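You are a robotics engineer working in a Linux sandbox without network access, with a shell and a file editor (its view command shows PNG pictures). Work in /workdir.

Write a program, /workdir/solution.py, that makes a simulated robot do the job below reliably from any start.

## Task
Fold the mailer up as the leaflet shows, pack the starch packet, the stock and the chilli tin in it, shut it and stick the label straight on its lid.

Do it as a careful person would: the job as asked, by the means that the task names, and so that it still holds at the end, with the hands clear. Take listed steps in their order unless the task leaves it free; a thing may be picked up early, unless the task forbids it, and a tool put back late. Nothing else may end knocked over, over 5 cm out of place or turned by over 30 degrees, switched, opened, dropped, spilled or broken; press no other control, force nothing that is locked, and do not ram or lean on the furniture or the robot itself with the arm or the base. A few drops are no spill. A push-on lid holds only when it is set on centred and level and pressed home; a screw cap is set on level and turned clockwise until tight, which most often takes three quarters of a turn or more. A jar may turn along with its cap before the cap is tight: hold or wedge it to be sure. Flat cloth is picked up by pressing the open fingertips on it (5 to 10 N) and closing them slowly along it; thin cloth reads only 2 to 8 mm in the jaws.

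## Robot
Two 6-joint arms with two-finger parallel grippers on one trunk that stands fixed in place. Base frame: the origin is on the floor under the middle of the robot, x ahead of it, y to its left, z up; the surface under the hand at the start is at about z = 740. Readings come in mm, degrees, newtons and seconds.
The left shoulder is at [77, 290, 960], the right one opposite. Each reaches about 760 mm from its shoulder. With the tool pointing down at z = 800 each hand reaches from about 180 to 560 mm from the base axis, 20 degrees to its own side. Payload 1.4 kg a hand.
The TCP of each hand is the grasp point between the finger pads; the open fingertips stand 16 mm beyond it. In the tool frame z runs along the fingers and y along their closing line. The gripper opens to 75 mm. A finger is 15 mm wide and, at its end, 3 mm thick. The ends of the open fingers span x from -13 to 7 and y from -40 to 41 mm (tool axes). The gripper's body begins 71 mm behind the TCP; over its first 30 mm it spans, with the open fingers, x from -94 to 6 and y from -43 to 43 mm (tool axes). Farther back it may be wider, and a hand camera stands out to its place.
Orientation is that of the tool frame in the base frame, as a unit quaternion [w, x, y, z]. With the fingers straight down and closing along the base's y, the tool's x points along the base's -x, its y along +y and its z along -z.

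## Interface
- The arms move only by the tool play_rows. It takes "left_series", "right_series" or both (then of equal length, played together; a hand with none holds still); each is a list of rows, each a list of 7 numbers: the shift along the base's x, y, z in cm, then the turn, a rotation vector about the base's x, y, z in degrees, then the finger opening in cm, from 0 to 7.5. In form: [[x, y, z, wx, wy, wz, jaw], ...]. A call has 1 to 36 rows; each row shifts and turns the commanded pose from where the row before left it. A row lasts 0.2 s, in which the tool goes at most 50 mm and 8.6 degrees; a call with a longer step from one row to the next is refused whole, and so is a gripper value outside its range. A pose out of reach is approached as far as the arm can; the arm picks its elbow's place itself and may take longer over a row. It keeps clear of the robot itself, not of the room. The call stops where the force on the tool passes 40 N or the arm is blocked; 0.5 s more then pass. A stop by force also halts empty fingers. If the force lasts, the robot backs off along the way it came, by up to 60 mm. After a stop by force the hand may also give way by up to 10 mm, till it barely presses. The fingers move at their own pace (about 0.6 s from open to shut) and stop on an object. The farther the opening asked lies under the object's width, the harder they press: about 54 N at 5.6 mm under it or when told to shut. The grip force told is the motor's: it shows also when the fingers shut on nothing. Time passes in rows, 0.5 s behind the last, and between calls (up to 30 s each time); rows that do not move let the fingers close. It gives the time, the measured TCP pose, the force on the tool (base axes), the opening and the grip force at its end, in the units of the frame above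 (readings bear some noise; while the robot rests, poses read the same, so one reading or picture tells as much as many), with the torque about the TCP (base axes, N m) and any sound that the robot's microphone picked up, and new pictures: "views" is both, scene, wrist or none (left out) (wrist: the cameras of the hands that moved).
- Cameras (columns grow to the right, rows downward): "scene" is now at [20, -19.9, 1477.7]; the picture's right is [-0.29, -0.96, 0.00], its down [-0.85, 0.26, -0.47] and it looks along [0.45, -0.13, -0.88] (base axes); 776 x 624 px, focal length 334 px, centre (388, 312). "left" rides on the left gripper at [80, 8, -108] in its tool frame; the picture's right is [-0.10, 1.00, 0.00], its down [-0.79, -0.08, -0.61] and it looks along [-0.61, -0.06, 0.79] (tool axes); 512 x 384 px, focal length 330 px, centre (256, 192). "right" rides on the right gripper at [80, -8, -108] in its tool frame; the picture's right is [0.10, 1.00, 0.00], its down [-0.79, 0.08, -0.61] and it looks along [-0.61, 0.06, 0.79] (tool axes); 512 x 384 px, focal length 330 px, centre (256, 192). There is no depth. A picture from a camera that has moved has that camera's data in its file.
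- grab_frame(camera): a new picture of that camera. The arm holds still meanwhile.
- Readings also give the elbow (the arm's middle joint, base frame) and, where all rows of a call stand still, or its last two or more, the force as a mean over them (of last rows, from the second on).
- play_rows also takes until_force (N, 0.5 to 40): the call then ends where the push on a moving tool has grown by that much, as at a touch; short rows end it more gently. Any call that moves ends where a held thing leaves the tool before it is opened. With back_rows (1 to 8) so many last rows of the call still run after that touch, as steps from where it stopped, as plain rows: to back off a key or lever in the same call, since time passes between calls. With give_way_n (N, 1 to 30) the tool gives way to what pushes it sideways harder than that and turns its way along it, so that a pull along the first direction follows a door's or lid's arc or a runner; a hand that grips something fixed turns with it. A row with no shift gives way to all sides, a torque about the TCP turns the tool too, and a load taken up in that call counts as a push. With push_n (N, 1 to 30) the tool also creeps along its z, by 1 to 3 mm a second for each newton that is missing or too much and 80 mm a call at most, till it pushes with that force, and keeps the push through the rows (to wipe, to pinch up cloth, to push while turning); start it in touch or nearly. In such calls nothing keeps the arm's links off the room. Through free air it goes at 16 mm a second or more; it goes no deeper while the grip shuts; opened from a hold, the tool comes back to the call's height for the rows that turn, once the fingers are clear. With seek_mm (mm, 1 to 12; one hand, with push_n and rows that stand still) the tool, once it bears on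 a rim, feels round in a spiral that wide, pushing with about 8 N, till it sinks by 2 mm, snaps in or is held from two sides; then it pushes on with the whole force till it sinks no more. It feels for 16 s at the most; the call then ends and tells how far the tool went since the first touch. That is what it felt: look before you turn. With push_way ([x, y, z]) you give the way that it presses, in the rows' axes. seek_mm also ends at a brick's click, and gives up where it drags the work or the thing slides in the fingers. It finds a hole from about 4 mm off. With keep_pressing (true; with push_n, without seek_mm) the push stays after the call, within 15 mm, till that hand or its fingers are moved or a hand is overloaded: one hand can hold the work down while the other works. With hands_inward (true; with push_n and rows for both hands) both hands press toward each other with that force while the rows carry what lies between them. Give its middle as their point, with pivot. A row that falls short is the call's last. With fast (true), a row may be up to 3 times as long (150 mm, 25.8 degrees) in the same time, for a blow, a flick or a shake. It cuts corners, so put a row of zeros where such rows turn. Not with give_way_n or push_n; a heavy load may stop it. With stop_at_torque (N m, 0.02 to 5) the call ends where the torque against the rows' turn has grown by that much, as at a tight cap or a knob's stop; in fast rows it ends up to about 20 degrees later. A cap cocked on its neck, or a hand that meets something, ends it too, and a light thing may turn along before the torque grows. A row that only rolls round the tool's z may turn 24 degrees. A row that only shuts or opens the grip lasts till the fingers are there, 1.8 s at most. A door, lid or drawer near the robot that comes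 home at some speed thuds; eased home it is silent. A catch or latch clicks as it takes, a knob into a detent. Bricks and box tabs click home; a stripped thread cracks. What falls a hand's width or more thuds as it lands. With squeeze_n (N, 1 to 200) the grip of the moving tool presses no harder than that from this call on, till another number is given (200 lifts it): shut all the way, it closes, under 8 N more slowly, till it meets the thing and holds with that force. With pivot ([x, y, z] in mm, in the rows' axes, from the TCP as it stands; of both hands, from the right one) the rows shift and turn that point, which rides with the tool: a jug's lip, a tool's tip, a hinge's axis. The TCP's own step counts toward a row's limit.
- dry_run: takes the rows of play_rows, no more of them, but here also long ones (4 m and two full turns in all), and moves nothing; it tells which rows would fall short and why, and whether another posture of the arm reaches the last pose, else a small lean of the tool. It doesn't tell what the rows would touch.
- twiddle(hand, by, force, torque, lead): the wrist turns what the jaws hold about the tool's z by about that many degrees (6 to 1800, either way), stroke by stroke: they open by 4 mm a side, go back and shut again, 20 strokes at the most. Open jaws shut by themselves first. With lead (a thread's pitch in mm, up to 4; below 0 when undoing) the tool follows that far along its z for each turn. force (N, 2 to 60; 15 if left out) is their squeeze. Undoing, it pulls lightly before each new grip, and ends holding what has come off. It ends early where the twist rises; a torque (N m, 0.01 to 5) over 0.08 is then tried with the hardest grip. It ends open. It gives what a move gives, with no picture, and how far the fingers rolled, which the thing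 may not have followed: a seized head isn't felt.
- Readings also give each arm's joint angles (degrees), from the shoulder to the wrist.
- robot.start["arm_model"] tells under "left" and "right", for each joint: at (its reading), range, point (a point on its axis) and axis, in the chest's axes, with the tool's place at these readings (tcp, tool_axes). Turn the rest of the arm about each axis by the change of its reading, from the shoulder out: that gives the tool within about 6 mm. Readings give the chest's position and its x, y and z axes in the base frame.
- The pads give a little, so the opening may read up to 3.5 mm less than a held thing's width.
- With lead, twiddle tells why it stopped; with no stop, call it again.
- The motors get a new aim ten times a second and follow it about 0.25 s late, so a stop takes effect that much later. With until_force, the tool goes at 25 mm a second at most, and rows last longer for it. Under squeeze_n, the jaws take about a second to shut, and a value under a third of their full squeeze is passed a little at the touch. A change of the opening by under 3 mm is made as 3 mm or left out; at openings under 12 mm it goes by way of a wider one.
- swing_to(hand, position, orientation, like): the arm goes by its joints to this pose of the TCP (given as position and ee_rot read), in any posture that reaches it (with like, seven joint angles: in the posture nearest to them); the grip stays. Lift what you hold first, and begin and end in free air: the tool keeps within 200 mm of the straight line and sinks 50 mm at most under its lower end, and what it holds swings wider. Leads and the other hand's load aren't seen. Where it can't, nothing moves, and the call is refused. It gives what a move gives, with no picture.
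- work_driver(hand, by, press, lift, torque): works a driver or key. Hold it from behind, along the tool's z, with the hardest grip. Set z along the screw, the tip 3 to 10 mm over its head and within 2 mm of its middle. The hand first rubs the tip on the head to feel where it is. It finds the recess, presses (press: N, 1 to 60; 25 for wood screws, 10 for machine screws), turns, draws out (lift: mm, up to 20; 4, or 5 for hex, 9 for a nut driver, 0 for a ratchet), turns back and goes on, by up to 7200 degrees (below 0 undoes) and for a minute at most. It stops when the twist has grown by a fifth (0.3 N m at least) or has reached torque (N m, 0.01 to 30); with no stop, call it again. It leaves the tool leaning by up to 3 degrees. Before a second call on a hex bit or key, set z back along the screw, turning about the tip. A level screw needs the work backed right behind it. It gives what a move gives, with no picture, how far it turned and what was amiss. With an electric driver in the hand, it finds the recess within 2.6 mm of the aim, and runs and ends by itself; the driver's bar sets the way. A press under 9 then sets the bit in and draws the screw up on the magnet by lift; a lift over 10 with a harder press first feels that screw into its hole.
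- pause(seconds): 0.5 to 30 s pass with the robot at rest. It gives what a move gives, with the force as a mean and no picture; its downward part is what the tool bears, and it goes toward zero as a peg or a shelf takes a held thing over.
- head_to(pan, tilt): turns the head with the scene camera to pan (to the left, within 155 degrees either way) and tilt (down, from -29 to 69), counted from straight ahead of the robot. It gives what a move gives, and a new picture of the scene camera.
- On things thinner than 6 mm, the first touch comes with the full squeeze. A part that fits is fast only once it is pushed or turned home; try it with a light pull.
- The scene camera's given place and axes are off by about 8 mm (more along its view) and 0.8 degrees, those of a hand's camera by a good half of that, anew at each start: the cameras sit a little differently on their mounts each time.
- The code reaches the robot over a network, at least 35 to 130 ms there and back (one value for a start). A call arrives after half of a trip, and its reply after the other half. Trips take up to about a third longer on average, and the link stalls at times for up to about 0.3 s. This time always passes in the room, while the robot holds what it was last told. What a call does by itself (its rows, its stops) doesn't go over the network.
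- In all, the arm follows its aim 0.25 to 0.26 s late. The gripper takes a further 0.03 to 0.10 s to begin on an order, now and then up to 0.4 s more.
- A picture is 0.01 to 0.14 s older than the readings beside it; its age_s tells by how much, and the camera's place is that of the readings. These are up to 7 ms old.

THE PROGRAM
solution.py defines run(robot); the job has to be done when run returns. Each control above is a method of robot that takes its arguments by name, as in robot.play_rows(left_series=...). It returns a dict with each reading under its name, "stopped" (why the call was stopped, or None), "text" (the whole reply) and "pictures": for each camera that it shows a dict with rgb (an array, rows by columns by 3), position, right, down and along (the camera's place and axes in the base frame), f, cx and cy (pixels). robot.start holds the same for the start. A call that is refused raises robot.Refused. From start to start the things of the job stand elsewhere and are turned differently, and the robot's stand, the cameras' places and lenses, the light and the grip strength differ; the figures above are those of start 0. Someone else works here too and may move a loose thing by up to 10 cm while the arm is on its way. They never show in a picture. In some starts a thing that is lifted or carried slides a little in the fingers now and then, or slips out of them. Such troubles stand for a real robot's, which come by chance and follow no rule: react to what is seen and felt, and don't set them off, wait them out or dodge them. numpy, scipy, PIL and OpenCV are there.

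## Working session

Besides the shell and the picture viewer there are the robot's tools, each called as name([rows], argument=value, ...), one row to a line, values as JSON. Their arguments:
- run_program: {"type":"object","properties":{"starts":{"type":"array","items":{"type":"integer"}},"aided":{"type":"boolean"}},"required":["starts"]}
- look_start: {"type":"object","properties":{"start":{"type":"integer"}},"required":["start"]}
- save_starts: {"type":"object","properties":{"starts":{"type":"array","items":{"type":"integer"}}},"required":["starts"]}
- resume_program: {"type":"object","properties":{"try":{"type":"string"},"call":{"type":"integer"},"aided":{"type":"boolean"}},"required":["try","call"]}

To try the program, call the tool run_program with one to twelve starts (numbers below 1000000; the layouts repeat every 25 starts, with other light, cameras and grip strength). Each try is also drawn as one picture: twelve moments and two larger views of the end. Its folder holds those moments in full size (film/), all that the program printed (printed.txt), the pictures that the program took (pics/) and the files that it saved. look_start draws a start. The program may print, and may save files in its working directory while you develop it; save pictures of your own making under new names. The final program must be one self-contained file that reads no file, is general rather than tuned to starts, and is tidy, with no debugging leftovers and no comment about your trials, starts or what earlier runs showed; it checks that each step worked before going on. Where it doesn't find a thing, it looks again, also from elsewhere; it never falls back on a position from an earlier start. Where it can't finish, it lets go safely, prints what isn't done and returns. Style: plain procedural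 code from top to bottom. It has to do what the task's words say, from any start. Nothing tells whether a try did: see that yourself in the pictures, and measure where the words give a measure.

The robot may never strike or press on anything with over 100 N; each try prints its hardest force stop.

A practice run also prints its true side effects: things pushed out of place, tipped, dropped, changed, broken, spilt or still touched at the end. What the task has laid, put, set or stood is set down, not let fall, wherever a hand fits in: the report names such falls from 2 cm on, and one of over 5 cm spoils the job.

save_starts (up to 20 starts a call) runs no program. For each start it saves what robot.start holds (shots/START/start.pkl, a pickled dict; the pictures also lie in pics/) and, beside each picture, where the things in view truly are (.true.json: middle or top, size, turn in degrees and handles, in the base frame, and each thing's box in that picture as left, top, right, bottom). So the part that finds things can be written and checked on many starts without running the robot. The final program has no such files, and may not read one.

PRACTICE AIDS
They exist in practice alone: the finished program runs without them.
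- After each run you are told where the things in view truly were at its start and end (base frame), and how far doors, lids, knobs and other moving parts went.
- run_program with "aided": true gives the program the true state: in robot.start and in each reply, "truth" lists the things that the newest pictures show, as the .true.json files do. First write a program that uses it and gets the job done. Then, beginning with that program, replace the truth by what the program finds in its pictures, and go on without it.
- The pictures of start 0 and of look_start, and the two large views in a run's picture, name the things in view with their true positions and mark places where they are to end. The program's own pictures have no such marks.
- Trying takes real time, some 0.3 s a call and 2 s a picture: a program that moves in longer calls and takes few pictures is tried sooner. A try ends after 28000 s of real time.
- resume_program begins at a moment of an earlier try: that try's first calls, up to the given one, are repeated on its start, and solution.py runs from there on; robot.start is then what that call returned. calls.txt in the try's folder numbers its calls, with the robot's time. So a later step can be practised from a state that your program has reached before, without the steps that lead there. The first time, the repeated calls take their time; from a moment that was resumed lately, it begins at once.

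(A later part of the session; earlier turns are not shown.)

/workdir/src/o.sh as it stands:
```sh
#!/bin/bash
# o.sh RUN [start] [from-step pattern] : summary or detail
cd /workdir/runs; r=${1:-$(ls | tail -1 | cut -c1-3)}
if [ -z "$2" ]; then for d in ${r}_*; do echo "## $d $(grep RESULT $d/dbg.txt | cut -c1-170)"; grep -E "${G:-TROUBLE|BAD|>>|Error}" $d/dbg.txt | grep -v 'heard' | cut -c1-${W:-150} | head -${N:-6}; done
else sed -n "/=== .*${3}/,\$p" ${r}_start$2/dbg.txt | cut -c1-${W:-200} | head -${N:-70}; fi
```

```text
truly, parts that move: mailer right lid wing turns from 90 (shut) to 0 (open) degrees: 0 at the start, -0.2 to 172 on the way, 98.4 at the end; mailer right back ear turns from 90 (shut) to 0 (open) degrees: 0 at the start, 0 to 172 on the way, 89.5 at the end; mailer right inner wall turns from 90 (shut) to 0 (open) degrees: 0 at the start, -1.7 to 102.4 on the way, 89.6 at the end; mailer right wall top turns from 90 (shut) to 0 (open) degrees: 0 at the start, -2.2 to 99.4 on the way, 89.9 at the end; mailer right outer wall turns from 90 (shut) to 0 (open) degrees: 0 at the start, -0.1 to 90.4 on the way, 89.6 at the end; mailer lid turns from 90 (shut) to 0 (open) degrees: -0 at the start, -10.3 to 91.2 on the way, 91.2 at the end; mailer left front ear turns from 90 (shut) to 0 (open) degrees: -0 at the start, -78.8 to 162.5 on the way, 89.6 at the end; mailer tuck flap turns from 90 (shut) to 0 (open) degrees: -0 at the start, -1.5 to 114.3 on the way, 88.5 at the end
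DONE

start 113: the program ran to its end; ended at 512 s after 192 calls; force stops 0; side effects: kit box right back ear is still touched; kit box left side is still touched; picture: runs/083_start113/film.png
truly, at the start (base frame, mm): mailer middle [450.0, 161.0, 741.0], turned -61.0 degrees; starch packet middle [507.0, 504.0, 754.0], turned -91.0 degrees; mailer inside top [454.0, 163.0, 743.0], turned -61.0 degrees; stock middle [596.0, 498.0, 754.0], turned -91.0 degrees; chilli tin middle [416.0, 511.0, 754.0], turned -94.0 degrees; label middle [488.0, -295.0, 815.0], turned -103.0 degrees; label feeder middle [523.0, -303.0, 777.0], turned -103.0 degrees; mailer left inner wall middle [339.0, 362.0, 741.0], turned to 0.0 degrees (shut 90.0, open 0.0); mailer left wall top middle [358.0, 327.0, 741.0], turned to 0.0 degrees (shut 90.0, open 0.0); mailer left outer wall middle [378.0, 292.0, 741.0], turned to 0.0 degrees (shut 90.0, open 0.0); mailer left front ear middle [299.0, 235.0, 741.0], turned to -0.0 degrees (shut 90.0, open 0.0); mailer left back ear middle [468.0, 328.0, 741.0], turned to 0.0 degrees (shut 90.0, open 0.0); mailer right front ear middle [432.0, -6.0, 741.0], turned to -0.0 degrees (shut 90.0, open 0.0); mailer right inner wall middle [561.0, -39.0, 741.0], turned to 0.0 degrees (shut 90.0, open 0.0); mailer right wall top middle [542.0, -5.0, 741.0], turned to 0.0 degrees (shut 90.0, open 0.0); mailer front wall middle [365.0, 114.0, 741.0], turned to 0.0 degrees (shut 90.0, open 0.0)
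truly, at the end (base frame, mm): mailer middle [442.0, 2.0, 741.0], turned -99.0 degrees; starch packet middle [507.0, 504.0, 754.0], turned -91.0 degrees; mailer inside top [446.0, 1.0, 743.0], turned -99.0 degrees; stock middle [596.0, 498.0, 754.0], turned -91.0 degrees; chilli tin middle [416.0, 511.0, 754.0], turned -94.0 degrees; label middle [488.0, -295.0, 815.0], turned -103.0 degrees; mailer right back ear middle [456.0, -114.0, 776.0], turned to 85.3 degrees (shut 90.0, open 0.0); mailer left inner wall middle [463.0, 128.0, 820.0], turned to 73.2 degrees (shut 90.0, open 0.0); mailer left wall top middle [469.0, 159.0, 801.0], turned to 31.1 degrees (shut 90.0, open 0.0); mailer right front ear middle [392.0, -103.0, 776.0], turned to 86.7 degrees (shut 90.0, open 0.0); mailer right outer wall middle [418.0, -146.0, 746.0], turned to 7.3 degrees (shut 90.0, open 0.0); mailer left outer wall middle [465.0, 136.0, 770.0], turned to 50.6 degrees (shut 90.0, open 0.0); mailer left back ear middle [493.0, 105.0, 776.0], turned to 89.4 degrees (shut 90.0, open 0.0); mailer left lid wing middle [528.0, 118.0, 874.0], turned to -1.3 degrees (shut 90.0, open 0.0); mailer left front ear middle [428.0, 114.0, 776.0], turned to 91.8 degrees (shut 90.0, open 0.0); mailer right wall top middle [411.0, -185.0, 751.0], turned to -0.1 degrees (shut 90.0, open 0.0)
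truly, parts that move: mailer left inner wall turns from 90 (shut) to 0 (open) degrees: 0 at the start, -3.5 to 121.7 on the way, 73.2 at the end; mailer left wall top turns from 90 (shut) to 0 (open) degrees: 0 at the start, -4.1 to 76.9 on the way, 31.1 at the end; mailer left outer wall turns from 90 (shut) to 0 (open) degrees: 0 at the start, -10.9 to 90.5 on the way, 50.6 at the end; mailer left front ear turns from 90 (shut) to 0 (open) degrees: -0 at the start, -78.3 to 164.1 on the way, 91.8 at the end; mailer left back ear turns from 90 (shut) to 0 (open) degrees: 0 at the start, 0 to 172 on the way, 89.4 at the end; mailer right front ear turns from 90 (shut) to 0 (open) degrees: -0 at the start, -78.3 to 164.8 on the way, 86.7 at the end; mailer right inner wall turns from 90 (shut) to 0 (open) degrees: 0 at the start, -0.1 to 0.1 on the way, 0 at the end; mailer right wall top turns from 90 (shut) to 0 (open) degrees: 0 at the start, -0.1 to 0.1 on the way, -0.1 at the end
FAILED fold the left side wall: RuntimeError('fold the left side wall: a hand is held back')

start 114: the program ran to its end; ended at 870 s after 333 calls; force stops 0; side effects: none; picture: runs/083_start114/film.png
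truly, at the start (base frame, mm): mailer middle [416.0, 91.0, 741.0], turned -74.0 degrees; starch packet middle [448.0, 485.0, 754.0], turned -95.0 degrees; mailer inside top [420.0, 93.0, 743.0], turned -74.0 degrees; stock middle [537.0, 473.0, 754.0], turned -95.0 degrees; chilli tin middle [358.0, 498.0, 754.0], turned -98.0 degrees; label middle [460.0, -298.0, 815.0], turned -54.0 degrees; label feeder middle [489.0, -278.0, 777.0], turned -54.0 degrees; mailer right inner wall middle [481.0, -128.0, 741.0], turned to 0.0 degrees (shut 90.0, open 0.0); mailer right wall top middle [470.0, -91.0, 741.0], turned to 0.0 degrees (shut 90.0, open 0.0); mailer right front ear middle [363.0, -68.0, 741.0], turned to -0.0 degrees (shut 90.0, open 0.0); mailer right outer wall middle [459.0, -52.0, 741.0], turned to 0.0 degrees (shut 90.0, open 0.0); mailer right back ear middle [548.0, -13.0, 741.0], turned to 0.0 degrees (shut 90.0, open 0.0); white goods tray middle [445.0, 486.0, 747.0], turned -98.0 degrees; mailer left inner wall middle [351.0, 311.0, 741.0], turned to 0.0 degrees (shut 90.0, open 0.0); mailer front wall middle [323.0, 64.0, 741.0], turned to 0.0 degrees (shut 90.0, open 0.0); mailer left wall top middle [363.0, 274.0, 741.0], turned to 0.0 degrees (shut 90.0, open 0.0)
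truly, at the end (base frame, mm): mailer middle [384.0, -12.0, 741.0], turned -71.0 degrees; label middle [460.0, -298.0, 815.0], turned -54.0 degrees; label feeder middle [489.0, -278.0, 777.0], turned -54.0 degrees; mailer left wall top middle [349.0, 92.0, 815.0], turned to 87.9 degrees (shut 90.0, open 0.0); mailer left front ear middle [316.0, 81.0, 777.0], turned to 89.6 degrees (shut 90.0, open 0.0); mailer left outer wall middle [347.0, 95.0, 778.0], turned to 89.6 degrees (shut 90.0, open 0.0); mailer left lid wing middle [354.0, 79.0, 785.0], turned to 103.0 degrees (shut 90.0, open 0.0); mailer right wall top middle [420.0, -116.0, 815.0], turned to 89.4 degrees (shut 90.0, open 0.0); mailer right outer wall middle [421.0, -119.0, 778.0], turned to 89.6 degrees (shut 90.0, open 0.0); mailer right inner wall middle [419.0, -113.0, 779.0], turned to 90.1 degrees (shut 90.0, open 0.0); mailer lid middle [385.0, -12.0, 812.0], turned to 91.3 degrees (shut 90.0, open 0.0); mailer front wall middle [326.0, -32.0, 778.0], turned to 89.4 degrees (shut 90.0, open 0.0); mailer tuck flap middle [329.0, -31.0, 777.0], turned to 88.4 degrees (shut 90.0, open 0.0); mailer back wall middle [442.0, 8.0, 778.0], turned to 91.0 degrees (shut 90.0, open 0.0); white goods tray middle [445.0, 486.0, 747.0], turned -98.0 degrees
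truly, parts that move: mailer right inner wall turns from 90 (shut) to 0 (open) degrees: 0 at the start, -2 to 110.1 on the way, 90.1 at the end; mailer right wall top turns from 90 (shut) to 0 (open) degrees: 0 at the start, -2.5 to 99.6 on the way, 89.4 at the end; mailer right front ear turns from 90 (shut) to 0 (open) degrees: -0 at the start, -72.2 to 164.2 on the way, 89.6 at the end; mailer right outer wall turns from 90 (shut) to 0 (open) degrees: 0 at the start, -0.8 to 90.3 on the way, 89.6 at the end; mailer right back ear turns from 90 (shut) to 0 (open) degrees: 0 at the start, 0 to 172 on the way, 89.5 at the end; mailer left inner wall turns from 90 (shut) to 0 (open) degrees: 0 at the start, -3.7 to 111.3 on the way, 91.5 at the end; mailer front wall turns from 90 (shut) to 0 (open) degrees: 0 at the start, 0 to 159.6 on the way, 89.4 at the end; mailer left wall top turns from 90 (shut) to 0 (open) degrees: 0 at the start, -4.4 to 93.5 on the way, 87.9 at the end
FAILED stick the label on: RuntimeError('stick the label on: stopped in row 7 (right hand): the arm was blocked; the commanded pose is now the measured one')

start 116: the program ran to its end; ended at 552 s after 200 calls; force stops 0; side effects: none; picture: runs/083_start116/film.png
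truly, at the start (base frame, mm): mailer middle [349.0, -95.0, 741.0], turned -67.0 degrees; starch packet middle [443.0, 329.0, 754.0], turned -92.0 degrees; mailer inside top [353.0, -93.0, 743.0], turned -67.0 degrees; stock middle [532.0, 322.0, 754.0], turned -92.0 degrees; chilli tin middle [353.0, 337.0, 754.0], turned -95.0 degrees; label middle [351.0, -449.0, 815.0], turned -116.0 degrees; mailer front wall middle [259.0, -133.0, 741.0], turned to 0.0 degrees (shut 90.0, open 0.0); mailer left front ear middle [207.0, -5.0, 741.0], turned to -0.0 degrees (shut 90.0, open 0.0); mailer left outer wall middle [291.0, 43.0, 741.0], turned to 0.0 degrees (shut 90.0, open 0.0); mailer left wall top middle [276.0, 80.0, 741.0], turned to 0.0 degrees (shut 90.0, open 0.0); mailer back wall middle [440.0, -57.0, 741.0], turned to -0.0 degrees (shut 90.0, open 0.0); mailer right front ear middle [314.0, -259.0, 741.0], turned to -0.0 degrees (shut 90.0, open 0.0); mailer left back ear middle [385.0, 70.0, 741.0], turned to 0.0 degrees (shut 90.0, open 0.0); mailer left inner wall middle [260.0, 116.0, 741.0], turned to 0.0 degrees (shut 90.0, open 0.0); mailer right outer wall middle [408.0, -233.0, 741.0], turned to 0.0 degrees (shut 90.0, open 0.0); white goods tray middle [440.0, 330.0, 747.0], turned -95.0 degrees
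truly, at the end (base frame, mm): mailer middle [398.0, -194.0, 803.0], turned -64.0 degrees; starch packet middle [447.0, 331.0, 754.0], turned -92.0 degrees; mailer inside top [400.0, -193.0, 799.0], turned -64.0 degrees; stock middle [532.0, 322.0, 754.0], turned -92.0 degrees; chilli tin middle [353.0, 337.0, 754.0], turned -95.0 degrees; label middle [351.0, -449.0, 815.0], turned -116.0 degrees; mailer front wall middle [428.0, -180.0, 866.0], turned to 89.4 degrees (shut 90.0, open 0.0); mailer left front ear middle [380.0, -80.0, 839.0], turned to 89.5 degrees (shut 90.0, open 0.0); mailer left inner wall middle [385.0, -82.0, 805.0], turned to 89.8 degrees (shut 90.0, open 0.0); mailer left outer wall middle [382.0, -76.0, 805.0], turned to 89.6 degrees (shut 90.0, open 0.0); mailer left wall top middle [416.0, -63.0, 806.0], turned to 89.6 degrees (shut 90.0, open 0.0); white goods tray middle [440.0, 330.0, 747.0], turned -95.0 degrees; mailer lid middle [521.0, -135.0, 743.0], turned to -3.9 degrees (shut 90.0, open 0.0); label feeder middle [383.0, -464.0, 777.0], turned -116.0 degrees; mailer left lid wing middle [464.0, -18.0, 743.0], turned to -0.6 degrees (shut 90.0, open 0.0); mailer right lid wing middle [577.0, -251.0, 743.0], turned to -0.1 degrees (shut 90.0, open 0.0)
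truly, parts that move: mailer front wall turns from 90 (shut) to 0 (open) degrees: 0 at the start, 0 to 161.8 on the way, 89.4 at the end; mailer left front ear turns from 90 (shut) to 0 (open) degrees: -0 at the start, -78.8 to 163.6 on the way, 89.5 at the end; mailer left outer wall turns from 90 (shut) to 0 (open) degrees: 0 at the start, -12.8 to 90.4 on the way, 89.6 at the end; mailer left wall top turns from 90 (shut) to 0 (open) degrees: 0 at the start, -5 to 95.6 on the way, 89.6 at the end; mailer back wall turns from 90 (shut) to 0 (open) degrees: -0 at the start, -0.1 to 92.2 on the way, 89.7 at the end; mailer right front ear turns from 90 (shut) to 0 (open) degrees: -0 at the start, -78.8 to 164.1 on the way, 89.5 at the end; mailer left back ear turns from 90 (shut) to 0 (open) degrees: 0 at the start, 0 to 172 on the way, 89.6 at the end; mailer left inner wall turns from 90 (shut) to 0 (open) degrees: 0 at the start, -4.3 to 111.2 on the way, 89.8 at the end
FAILED pack the starch packet: RuntimeError('pack the starch packet: the mailer is not to be seen')

start 119: the program ran to its end; ended at 673 s after 240 calls; force stops 0; side effects: none; picture: runs/083_start119/film.png
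truly, at the start (base frame, mm): mailer middle [397.0, 27.0, 741.0], turned -59.0 degrees; starch packet middle [446.0, 482.0, 754.0], turned -75.0 degrees; mailer inside top [400.0, 29.0, 743.0], turned -59.0 degrees; stock middle [533.0, 501.0, 754.0], turned -75.0 degrees; chilli tin middle [357.0, 463.0, 754.0], turned -78.0 degrees; label middle [409.0, -362.0, 815.0], turned -101.0 degrees; mailer front wall middle [313.0, -23.0, 741.0], turned to 0.0 degrees (shut 90.0, open 0.0); mailer left front ear middle [243.0, 95.0, 741.0], turned to -0.0 degrees (shut 90.0, open 0.0); mailer right front ear middle [384.0, -141.0, 741.0], turned to -0.0 degrees (shut 90.0, open 0.0); mailer left outer wall middle [320.0, 156.0, 741.0], turned to -0.0 degrees (shut 90.0, open 0.0); mailer left wall top middle [300.0, 190.0, 741.0], turned to 0.0 degrees (shut 90.0, open 0.0); mailer right outer wall middle [474.0, -102.0, 741.0], turned to 0.0 degrees (shut 90.0, open 0.0); mailer back wall middle [481.0, 77.0, 741.0], turned to -0.0 degrees (shut 90.0, open 0.0); mailer left inner wall middle [279.0, 224.0, 741.0], turned to 0.0 degrees (shut 90.0, open 0.0); mailer right wall top middle [494.0, -136.0, 741.0], turned to 0.0 degrees (shut 90.0, open 0.0); mailer left back ear middle [409.0, 195.0, 741.0], turned to 0.0 degrees (shut 90.0, open 0.0)
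truly, at the end (base frame, mm): mailer middle [367.0, 10.0, 741.0], turned -86.0 degrees; starch packet middle [380.0, -38.0, 753.0], turned 3.0 degrees; mailer inside top [371.0, 10.0, 743.0], turned -86.0 degrees; stock middle [540.0, 503.0, 754.0], turned -72.0 degrees; chilli tin middle [357.0, 462.0, 754.0], turned -78.0 degrees; label middle [409.0, -362.0, 815.0], turned -101.0 degrees; mailer right lid wing middle [446.0, -114.0, 874.0], turned to 0.1 degrees (shut 90.0, open 0.0); mailer right wall top middle [375.0, -100.0, 814.0], turned to 90.8 degrees (shut 90.0, open 0.0); mailer right front ear middle [341.0, -103.0, 777.0], turned to 89.5 degrees (shut 90.0, open 0.0); mailer right outer wall middle [375.0, -104.0, 778.0], turned to 89.6 degrees (shut 90.0, open 0.0); mailer right inner wall middle [375.0, -96.0, 778.0], turned to 88.6 degrees (shut 90.0, open 0.0); white goods tray middle [443.0, 481.0, 747.0], turned -78.0 degrees; label feeder middle [444.0, -369.0, 777.0], turned -101.0 degrees; mailer tuck flap middle [449.0, 16.0, 966.0], turned to -1.2 degrees (shut 90.0, open 0.0); mailer lid middle [437.0, 15.0, 874.0], turned to -6.1 degrees (shut 90.0, open 0.0); mailer front wall middle [305.0, 5.0, 778.0], turned to 89.2 degrees (shut 90.0, open 0.0)
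truly, parts that move: mailer front wall turns from 90 (shut) to 0 (open) degrees: 0 at the start, 0 to 161.7 on the way, 89.2 at the end; mailer left front ear turns from 90 (shut) to 0 (open) degrees: -0 at the start, -78.8 to 164.9 on the way, 89.5 at the end; mailer right front ear turns from 90 (shut) to 0 (open) degrees: -0 at the start, -78.8 to 162.9 on the way, 89.5 at the end; mailer left outer wall turns from 90 (shut) to 0 (open) degrees: -0 at the start, -10 to 90.3 on the way, 89.6 at the end; mailer left wall top turns from 90 (shut) to 0 (open) degrees: 0 at the start, -3.7 to 95.2 on the way, 88.8 at the end; mailer right outer wall turns from 90 (shut) to 0 (open) degrees: 0 at the start, 0 to 90.3 on the way, 89.6 at the end; mailer back wall turns from 90 (shut) to 0 (open) degrees: -0 at the start, -0.1 to 92.2 on the way, 89.1 at the end; mailer left inner wall turns from 90 (shut) to 0 (open) degrees: 0 at the start, -3.1 to 110.9 on the way, 90.7 at the end
FAILED pack the stock: RuntimeError('pack the stock: a pose is out of reach')

start 121: the program ran to its end; ended at 498 s after 186 calls; force stops 1, the hardest at 40 N; side effects: kit box right back ear is still touched; kit box left side is still touched; kit box left roll is still touched; kit box left inner is still touched; picture: runs/083_start121/film.png
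truly, at the start (base frame, mm): mailer middle [322.0, 75.0, 741.0], turned -80.0 degrees; starch packet middle [390.0, 477.0, 754.0], turned -94.0 degrees; mailer inside top [326.0, 75.0, 743.0], turned -80.0 degrees; stock middle [478.0, 465.0, 754.0], turned -94.0 degrees; chilli tin middle [299.0, 488.0, 754.0], turned -97.0 degrees; label middle [344.0, -311.0, 815.0], turned -73.0 degrees; label feeder middle [378.0, -301.0, 777.0], turned -73.0 degrees; mailer right inner wall middle [361.0, -151.0, 741.0], turned to 0.0 degrees (shut 90.0, open 0.0); mailer right wall top middle [354.0, -113.0, 741.0], turned to 0.0 degrees (shut 90.0, open 0.0); mailer right outer wall middle [347.0, -73.0, 741.0], turned to 0.0 degrees (shut 90.0, open 0.0); mailer right back ear middle [440.0, -45.0, 741.0], turned to 0.0 degrees (shut 90.0, open 0.0); mailer right front ear middle [250.0, -77.0, 741.0], turned to -0.0 degrees (shut 90.0, open 0.0); mailer left inner wall middle [283.0, 300.0, 741.0], turned to 0.0 degrees (shut 90.0, open 0.0); white goods tray middle [387.0, 477.0, 747.0], turned -97.0 degrees; mailer left wall top middle [290.0, 262.0, 741.0], turned to 0.0 degrees (shut 90.0, open 0.0); mailer left outer wall middle [296.0, 222.0, 741.0], turned to 0.0 degrees (shut 90.0, open 0.0)
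truly, at the end (base frame, mm): mailer middle [459.0, 40.0, 741.0], turned -104.0 degrees; starch packet middle [390.0, 477.0, 754.0], turned -94.0 degrees; mailer inside top [463.0, 39.0, 743.0], turned -104.0 degrees; stock middle [478.0, 465.0, 754.0], turned -94.0 degrees; label middle [344.0, -311.0, 815.0], turned -73.0 degrees; mailer left inner wall middle [478.0, 118.0, 810.0], turned to 91.4 degrees (shut 90.0, open 0.0); mailer right back ear middle [463.0, -79.0, 776.0], turned to 80.2 degrees (shut 90.0, open 0.0); mailer left wall top middle [487.0, 152.0, 818.0], turned to 18.6 degrees (shut 90.0, open 0.0); mailer left outer wall middle [487.0, 151.0, 778.0], turned to 87.5 degrees (shut 90.0, open 0.0); mailer right front ear middle [400.0, -60.0, 776.0], turned to 86.5 degrees (shut 90.0, open 0.0); mailer left front ear middle [438.0, 136.0, 776.0], turned to 142.6 degrees (shut 90.0, open 0.0); mailer right outer wall middle [423.0, -105.0, 744.0], turned to 4.3 degrees (shut 90.0, open 0.0); mailer right wall top middle [413.0, -144.0, 747.0], turned to -0.2 degrees (shut 90.0, open 0.0); mailer right lid wing middle [491.0, -101.0, 874.0], turned to 0.0 degrees (shut 90.0, open 0.0); mailer left lid wing middle [555.0, 149.0, 874.0], turned to -1.3 degrees (shut 90.0, open 0.0); mailer front wall middle [400.0, 55.0, 778.0], turned to 91.6 degrees (shut 90.0, open 0.0)
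truly, parts that move: mailer right inner wall turns from 90 (shut) to 0 (open) degrees: 0 at the start, 0 to 0.2 on the way, 0.1 at the end; mailer right wall top turns from 90 (shut) to 0 (open) degrees: 0 at the start, -0.2 to 0.1 on the way, -0.2 at the end; mailer right outer wall turns from 90 (shut) to 0 (open) degrees: 0 at the start, 0 to 31.2 on the way, 4.3 at the end; mailer right back ear turns from 90 (shut) to 0 (open) degrees: 0 at the start, 0 to 172 on the way, 80.2 at the end; mailer right front ear turns from 90 (shut) to 0 (open) degrees: -0 at the start, -15.7 to 163 on the way, 86.5 at the end; mailer left inner wall turns from 90 (shut) to 0 (open) degrees: 0 at the start, -3.7 to 122.5 on the way, 91.4 at the end; mailer left wall top turns from 90 (shut) to 0 (open) degrees: 0 at the start, -4.3 to 72.6 on the way, 18.6 at the end; mailer left outer wall turns from 90 (shut) to 0 (open) degrees: 0 at the start, -11.5 to 90.6 on the way, 87.5 at the end
FAILED fold the left side wall: RuntimeError('fold the left side wall: a hand is held back')

start 124: the program ran to its end; ended at 920 s after 340 calls; force stops 0; side effects: none; picture: runs/083_start124/film.png
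truly, at the start (base frame, mm): mailer middle [374.0, -1.0, 741.0], turned -65.0 degrees; starch packet middle [444.0, 391.0, 754.0], turned -91.0 degrees; mailer inside top [378.0, 1.0, 743.0], turned -65.0 degrees; stock middle [532.0, 385.0, 754.0], turned -91.0 degrees; chilli tin middle [353.0, 397.0, 754.0], turned -94.0 degrees; label middle [352.0, -352.0, 815.0], turned -60.0 degrees; label feeder middle [383.0, -334.0, 777.0], turned -60.0 degrees; mailer right inner wall middle [471.0, -209.0, 741.0], turned to 0.0 degrees (shut 90.0, open 0.0); mailer right wall top middle [455.0, -173.0, 741.0], turned to 0.0 degrees (shut 90.0, open 0.0); mailer right front ear middle [345.0, -167.0, 741.0], turned to -0.0 degrees (shut 90.0, open 0.0); mailer right outer wall middle [438.0, -137.0, 741.0], turned to 0.0 degrees (shut 90.0, open 0.0); mailer left inner wall middle [277.0, 206.0, 741.0], turned to 0.0 degrees (shut 90.0, open 0.0); mailer left wall top middle [294.0, 171.0, 741.0], turned to 0.0 degrees (shut 90.0, open 0.0); mailer right back ear middle [520.0, -85.0, 741.0], turned to 0.0 degrees (shut 90.0, open 0.0); mailer left outer wall middle [311.0, 135.0, 741.0], turned to 0.0 degrees (shut 90.0, open 0.0); mailer left back ear middle [404.0, 165.0, 741.0], turned to 0.0 degrees (shut 90.0, open 0.0)
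truly, at the end (base frame, mm): mailer middle [385.0, -19.0, 741.0], turned -71.0 degrees; label middle [352.0, -352.0, 815.0], turned -60.0 degrees; mailer left wall top middle [349.0, 85.0, 815.0], turned to 87.9 degrees (shut 90.0, open 0.0); mailer left front ear middle [317.0, 74.0, 777.0], turned to 89.5 degrees (shut 90.0, open 0.0); mailer left outer wall middle [348.0, 88.0, 778.0], turned to 89.6 degrees (shut 90.0, open 0.0); mailer left lid wing middle [355.0, 72.0, 785.0], turned to 103.0 degrees (shut 90.0, open 0.0); mailer lid middle [385.0, -19.0, 812.0], turned to 91.2 degrees (shut 90.0, open 0.0); mailer front wall middle [327.0, -39.0, 778.0], turned to 89.3 degrees (shut 90.0, open 0.0); mailer tuck flap middle [329.0, -38.0, 777.0], turned to 88.5 degrees (shut 90.0, open 0.0); label feeder middle [383.0, -334.0, 777.0], turned -60.0 degrees; mailer back wall middle [443.0, 1.0, 778.0], turned to 91.0 degrees (shut 90.0, open 0.0); white goods tray middle [439.0, 391.0, 747.0], turned -94.0 degrees; mailer right wall top middle [421.0, -123.0, 815.0], turned to 89.5 degrees (shut 90.0, open 0.0); mailer right lid wing middle [418.0, -111.0, 785.0], turned to 98.1 degrees (shut 90.0, open 0.0); mailer right inner wall middle [420.0, -119.0, 779.0], turned to 90.0 degrees (shut 90.0, open 0.0); mailer right front ear middle [389.0, -134.0, 777.0], turned to 89.5 degrees (shut 90.0, open 0.0)
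truly, parts that move: mailer right inner wall turns from 90 (shut) to 0 (open) degrees: 0 at the start, -1.9 to 106.8 on the way, 90 at the end; mailer right wall top turns from 90 (shut) to 0 (open) degrees: 0 at the start, -2.4 to 99.6 on the way, 89.5 at the end; mailer right front ear turns from 90 (shut) to 0 (open) degrees: -0 at the start, -78.1 to 165.1 on the way, 89.5 at the end; mailer right outer wall turns from 90 (shut) to 0 (open) degrees: 0 at the start, -0.1 to 90.3 on the way, 89.6 at the end; mailer left inner wall turns from 90 (shut) to 0 (open) degrees: 0 at the start, -3.8 to 112.1 on the way, 91.5 at the end; mailer left wall top turns from 90 (shut) to 0 (open) degrees: 0 at the start, -4.6 to 92.1 on the way, 87.9 at the end; mailer right back ear turns from 90 (shut) to 0 (open) degrees: 0 at the start, 0 to 172 on the way, 89.5 at the end; mailer left outer wall turns from 90 (shut) to 0 (open) degrees: 0 at the start, -12 to 90.4 on the way, 89.6 at the end
FAILED stick the label on: RuntimeError('stick the label on: the thing does not keep its place')
```

```bash
cd /workdir
N=9 W=170 src/o.sh 083 | grep -v RESULT\ FAILED.*zzz | sed -E 's/hand out of reach, approached as far as the arm can row [0-9]+//; s/; the commanded pose is now.*//'
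```

```text
## 083_start100 RESULT FAILED stick the label on: RuntimeError('stick the label on: the thing is not to be seen')
   TROUBLE fold the front ears: stopped in row 5 (left hand): the force on the tool passed its limit at 40 N (the readings are from after the stop); the commanded pose is
   VISION BAD q=0.70 at [ 405. -116.    0.] err[1.5 1.  0.4] LI-28 0.9s
   VISION BAD q=0.77 at [411.  11.  -1.] err[ 1.7  2.3 -0.7] LI-29 0.5s
   VISION BAD q=0.78 at [412.  12.  -1.] err[1.4 2.2 0.3] LI-29 0.8s
   VISION BAD q=0.73 at [379. -49.   1.] err[ 1.2  1.7 -0.1] LI-28 0.5s
   VISION BAD q=0.41 at [379. -50.   0.] err[ 0.5  0.2 -0.5] LI-29 0.4s
   VISION BAD q=0.65 at [379. -49.   1.] err[ 1.2  1.4 -0.1] LI-29 0.6s
   VISION BAD q=0.62 at [380. -48.   1.] err[ 2.3  2.4 -0.2] LI-30 0.3s
   VISION BAD q=0.67 at [380. -49.   1.] err[ 0.5  2.2 -0. ] LI-30 0.6s
## 083_start102 RESULT FAILED stick the label on: RuntimeError('stick the label on: the label does not lie straight on the lid')
   TROUBLE fold the right back ear: a back ear does not fold
   >> right  (row 18: the arm would meet the other arm; short by 8.0 mm and 8.0 degrees)
   >> right  (row 1: the arm would meet the other arm; short by 11.0 mm and 9.0 degrees)
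   >> right  (row 1: the arm would meet the other arm; short by 30.0 mm and 8.0 degrees)
   TROUBLE stick the label on: a pose is out of reach
   >> right  (row 16: the arm would meet the other arm; short by 4.0 mm and 5.0 degrees)
   >> right  (row 1: the arm would meet the other arm; short by 16.0 mm and 8.0 degrees)
   TROUBLE stick the label on: a pose is out of reach
   TROUBLE stick the label on: the label does not lie straight on the lid
## 083_start104 RESULT FAILED raise the front wall: RuntimeError('raise the front wall: a pose is out of reach')
   >> left  (row 6: the arm would meet the robot's body; short by 6.0 mm and 0.0 degrees)
   >> left  (row 1: the arm would meet the robot's body; short by 7.0 mm and 0.0 degrees)
   >> left  (row 1: the arm would meet the robot's body; short by 7.0 mm and 0.0 degrees)
   >> left  (row 1: the arm would meet the robot's body; short by 7.0 mm and 0.0 degrees)
   >> left  (row 1: the arm would meet the robot's body; short by 7.0 mm and 0.0 degrees)
   >> left  (row 1: the arm would meet the robot's body; short by 7.0 mm and 0.0 degrees)
   >> left  (row 1: the arm would meet the robot's body; short by 7.0 mm and 0.0 degrees)
   >> left  (row 1: the arm would meet the robot's body; short by 7.0 mm and 0.0 degrees)
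   TROUBLE raise the front wall: a pose is out of reach
## 083_start105 RESULT FAILED fold the left side wall: RuntimeError('fold the left side wall: a hand is held back')
   TROUBLE fold the left back ear: a back ear does not fold
   TROUBLE fold the left back ear: a back ear does not fold
   TROUBLE fold the right back ear: stopped in row 6 (right hand): the force on the tool passed its limit at 40 N (the readings are from after the stop); the commanded po
   TROUBLE fold the right back ear: a back ear does not fold
   TROUBLE fold the right back ear: stopped in row 3 (left hand): the force on the tool passed its limit at 40 N (the readings are from after the stop); the commanded pos
   VISION BAD q=0.53 at [399. -99.  13.] err[ 1.7 -1.3  0.1] RBE-89 2.3s
   TROUBLE fold the right back ear: a back ear does not fold
   TROUBLE fold the left side wall: a side wall does not lock
   VISION BAD q=0.68 at [ 415. -114.    2.] err[-2.2 -0.1  1.5] LT-12 RO-5 2.6s
## 083_start109 RESULT FAILED pack the chilli tin: RuntimeError('pack the chilli tin: the thing does not keep its place')
   TROUBLE pack the stock: the stock has been moved
   TROUBLE pack the chilli tin: the thing does not keep its place
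   TROUBLE pack the chilli tin: the thing does not keep its place
   TROUBLE pack the chilli tin: the thing does not keep its place
RESULT FAILED pack the chilli tin: RuntimeError('pack the chilli tin: the thing does not keep its place')
## 083_start112 RESULT DONE
   TROUBLE fold the right back ear: a back ear does not fold
   TROUBLE fold the right side wall: a hand is held back
   VISION BAD q=0.65 at [413.  65.   1.] err[ 2.3 -1.  -0.8] RI+69 1.3s
   >> left  (row 17: joint 6 at its end (1 is at the shoulder); short by 2.0 mm and 7.0 degrees)
   >> left  (row 1: joint 6 at its end (1 is at the shoulder); short by 11.0 mm and 8.0 degrees)
   >> left  (row 1: joint 6 at its end (1 is at the shoulder); short by 25.0 mm and 8.0 degrees)
   >> left  (row 11: joint 6 at its end (1 is at the shoulder); short by 5.0 mm and 7.0 degrees)
   >> left  (row 1: joint 6 at its end (1 is at the shoulder); short by 20.0 mm and 8.0 degrees)
   TROUBLE pack the chilli tin: a pose is out of reach
## 083_start113 RESULT FAILED fold the left side wall: RuntimeError('fold the left side wall: a hand is held back')
   TROUBLE fold the left side wall: a side wall does not lock
   TROUBLE fold the left side wall: a hand is held back
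   TROUBLE fold the left side wall: a hand is held back
RESULT FAILED fold the left side wall: RuntimeError('fold the left side wall: a hand is held back')
## 083_start114 RESULT FAILED stick the label on: RuntimeError('stick the label on: stopped in row 7 (right hand): the arm was blocked
   TROUBLE turn the mailer: the mailer does not slide into place
   >> the right forearm leant on something, up to 13 N 
   TROUBLE stick the label on: stopped in row 4 (right hand): the arm was blocked
   >> the right forearm leant on something, up to 19 N 
   >> the right forearm leant on something, up to 18 N 
   >> the right forearm leant on something, up to 23 N 
   TROUBLE stick the label on: stopped in row 6 (right hand): the arm was blocked
   >> the right forearm leant on something, up to 28 N 
   TROUBLE stick the label on: stopped in row 7 (right hand): the arm was blocked
## 083_start116 RESULT FAILED pack the starch packet: RuntimeError('pack the starch packet: the mailer is not to be seen')
   TROUBLE pack the starch packet: the mailer is not to be seen
   TROUBLE pack the starch packet: the mailer is not to be seen
   TROUBLE pack the starch packet: the mailer is not to be seen
RESULT FAILED pack the starch packet: RuntimeError('pack the starch packet: the mailer is not to be seen')
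## 083_start119 RESULT FAILED pack the stock: RuntimeError('pack the stock: a pose is out of reach')
   TROUBLE find the blank: the hands' cameras do not find the blank
   >> left  (row 17: joint 4 at its end (1 is at the shoulder); short by 12.0 mm and 4.0 degrees)
   >> left  (row 1: joint 4 at its end (1 is at the shoulder); short by 13.0 mm and 3.0 degrees)
   TROUBLE pack the stock: a hand is held back
   >> left  (row 17: joint 4 at its end (1 is at the shoulder); short by 12.0 mm and 4.0 degrees)
   >> left  (row 1: joint 4 at its end (1 is at the shoulder); short by 24.0 mm and 6.0 degrees)
   TROUBLE pack the stock: a pose is out of reach
   >> left  (row 19: joint 4 at its end (1 is at the shoulder); short by 20.0 mm and 3.0 degrees)
   TROUBLE pack the stock: a pose is out of reach
## 083_start121 RESULT FAILED fold the left side wall: RuntimeError('fold the left side wall: a hand is held back')
   TROUBLE raise the front wall: stopped in row 3 (right hand): the force on the tool passed its limit at 40 N (the readings are from after the stop); the commanded pose 
   TROUBLE fold the left side wall: a side wall does not lock
   TROUBLE fold the left side wall: a hand is held back
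   TROUBLE fold the left side wall: a hand is held back
RESULT FAILED fold the left side wall: RuntimeError('fold the left side wall: a hand is held back')
## 083_start124 RESULT FAILED stick the label on: RuntimeError('stick the label on: the thing does not keep its place')
   TROUBLE stick the label on: the thing does not keep its place
   TROUBLE stick the label on: the thing does not keep its place
   TROUBLE stick the label on: the thing does not keep its place
RESULT FAILED stick the label on: RuntimeError('stick the label on: the thing does not keep its place')
```

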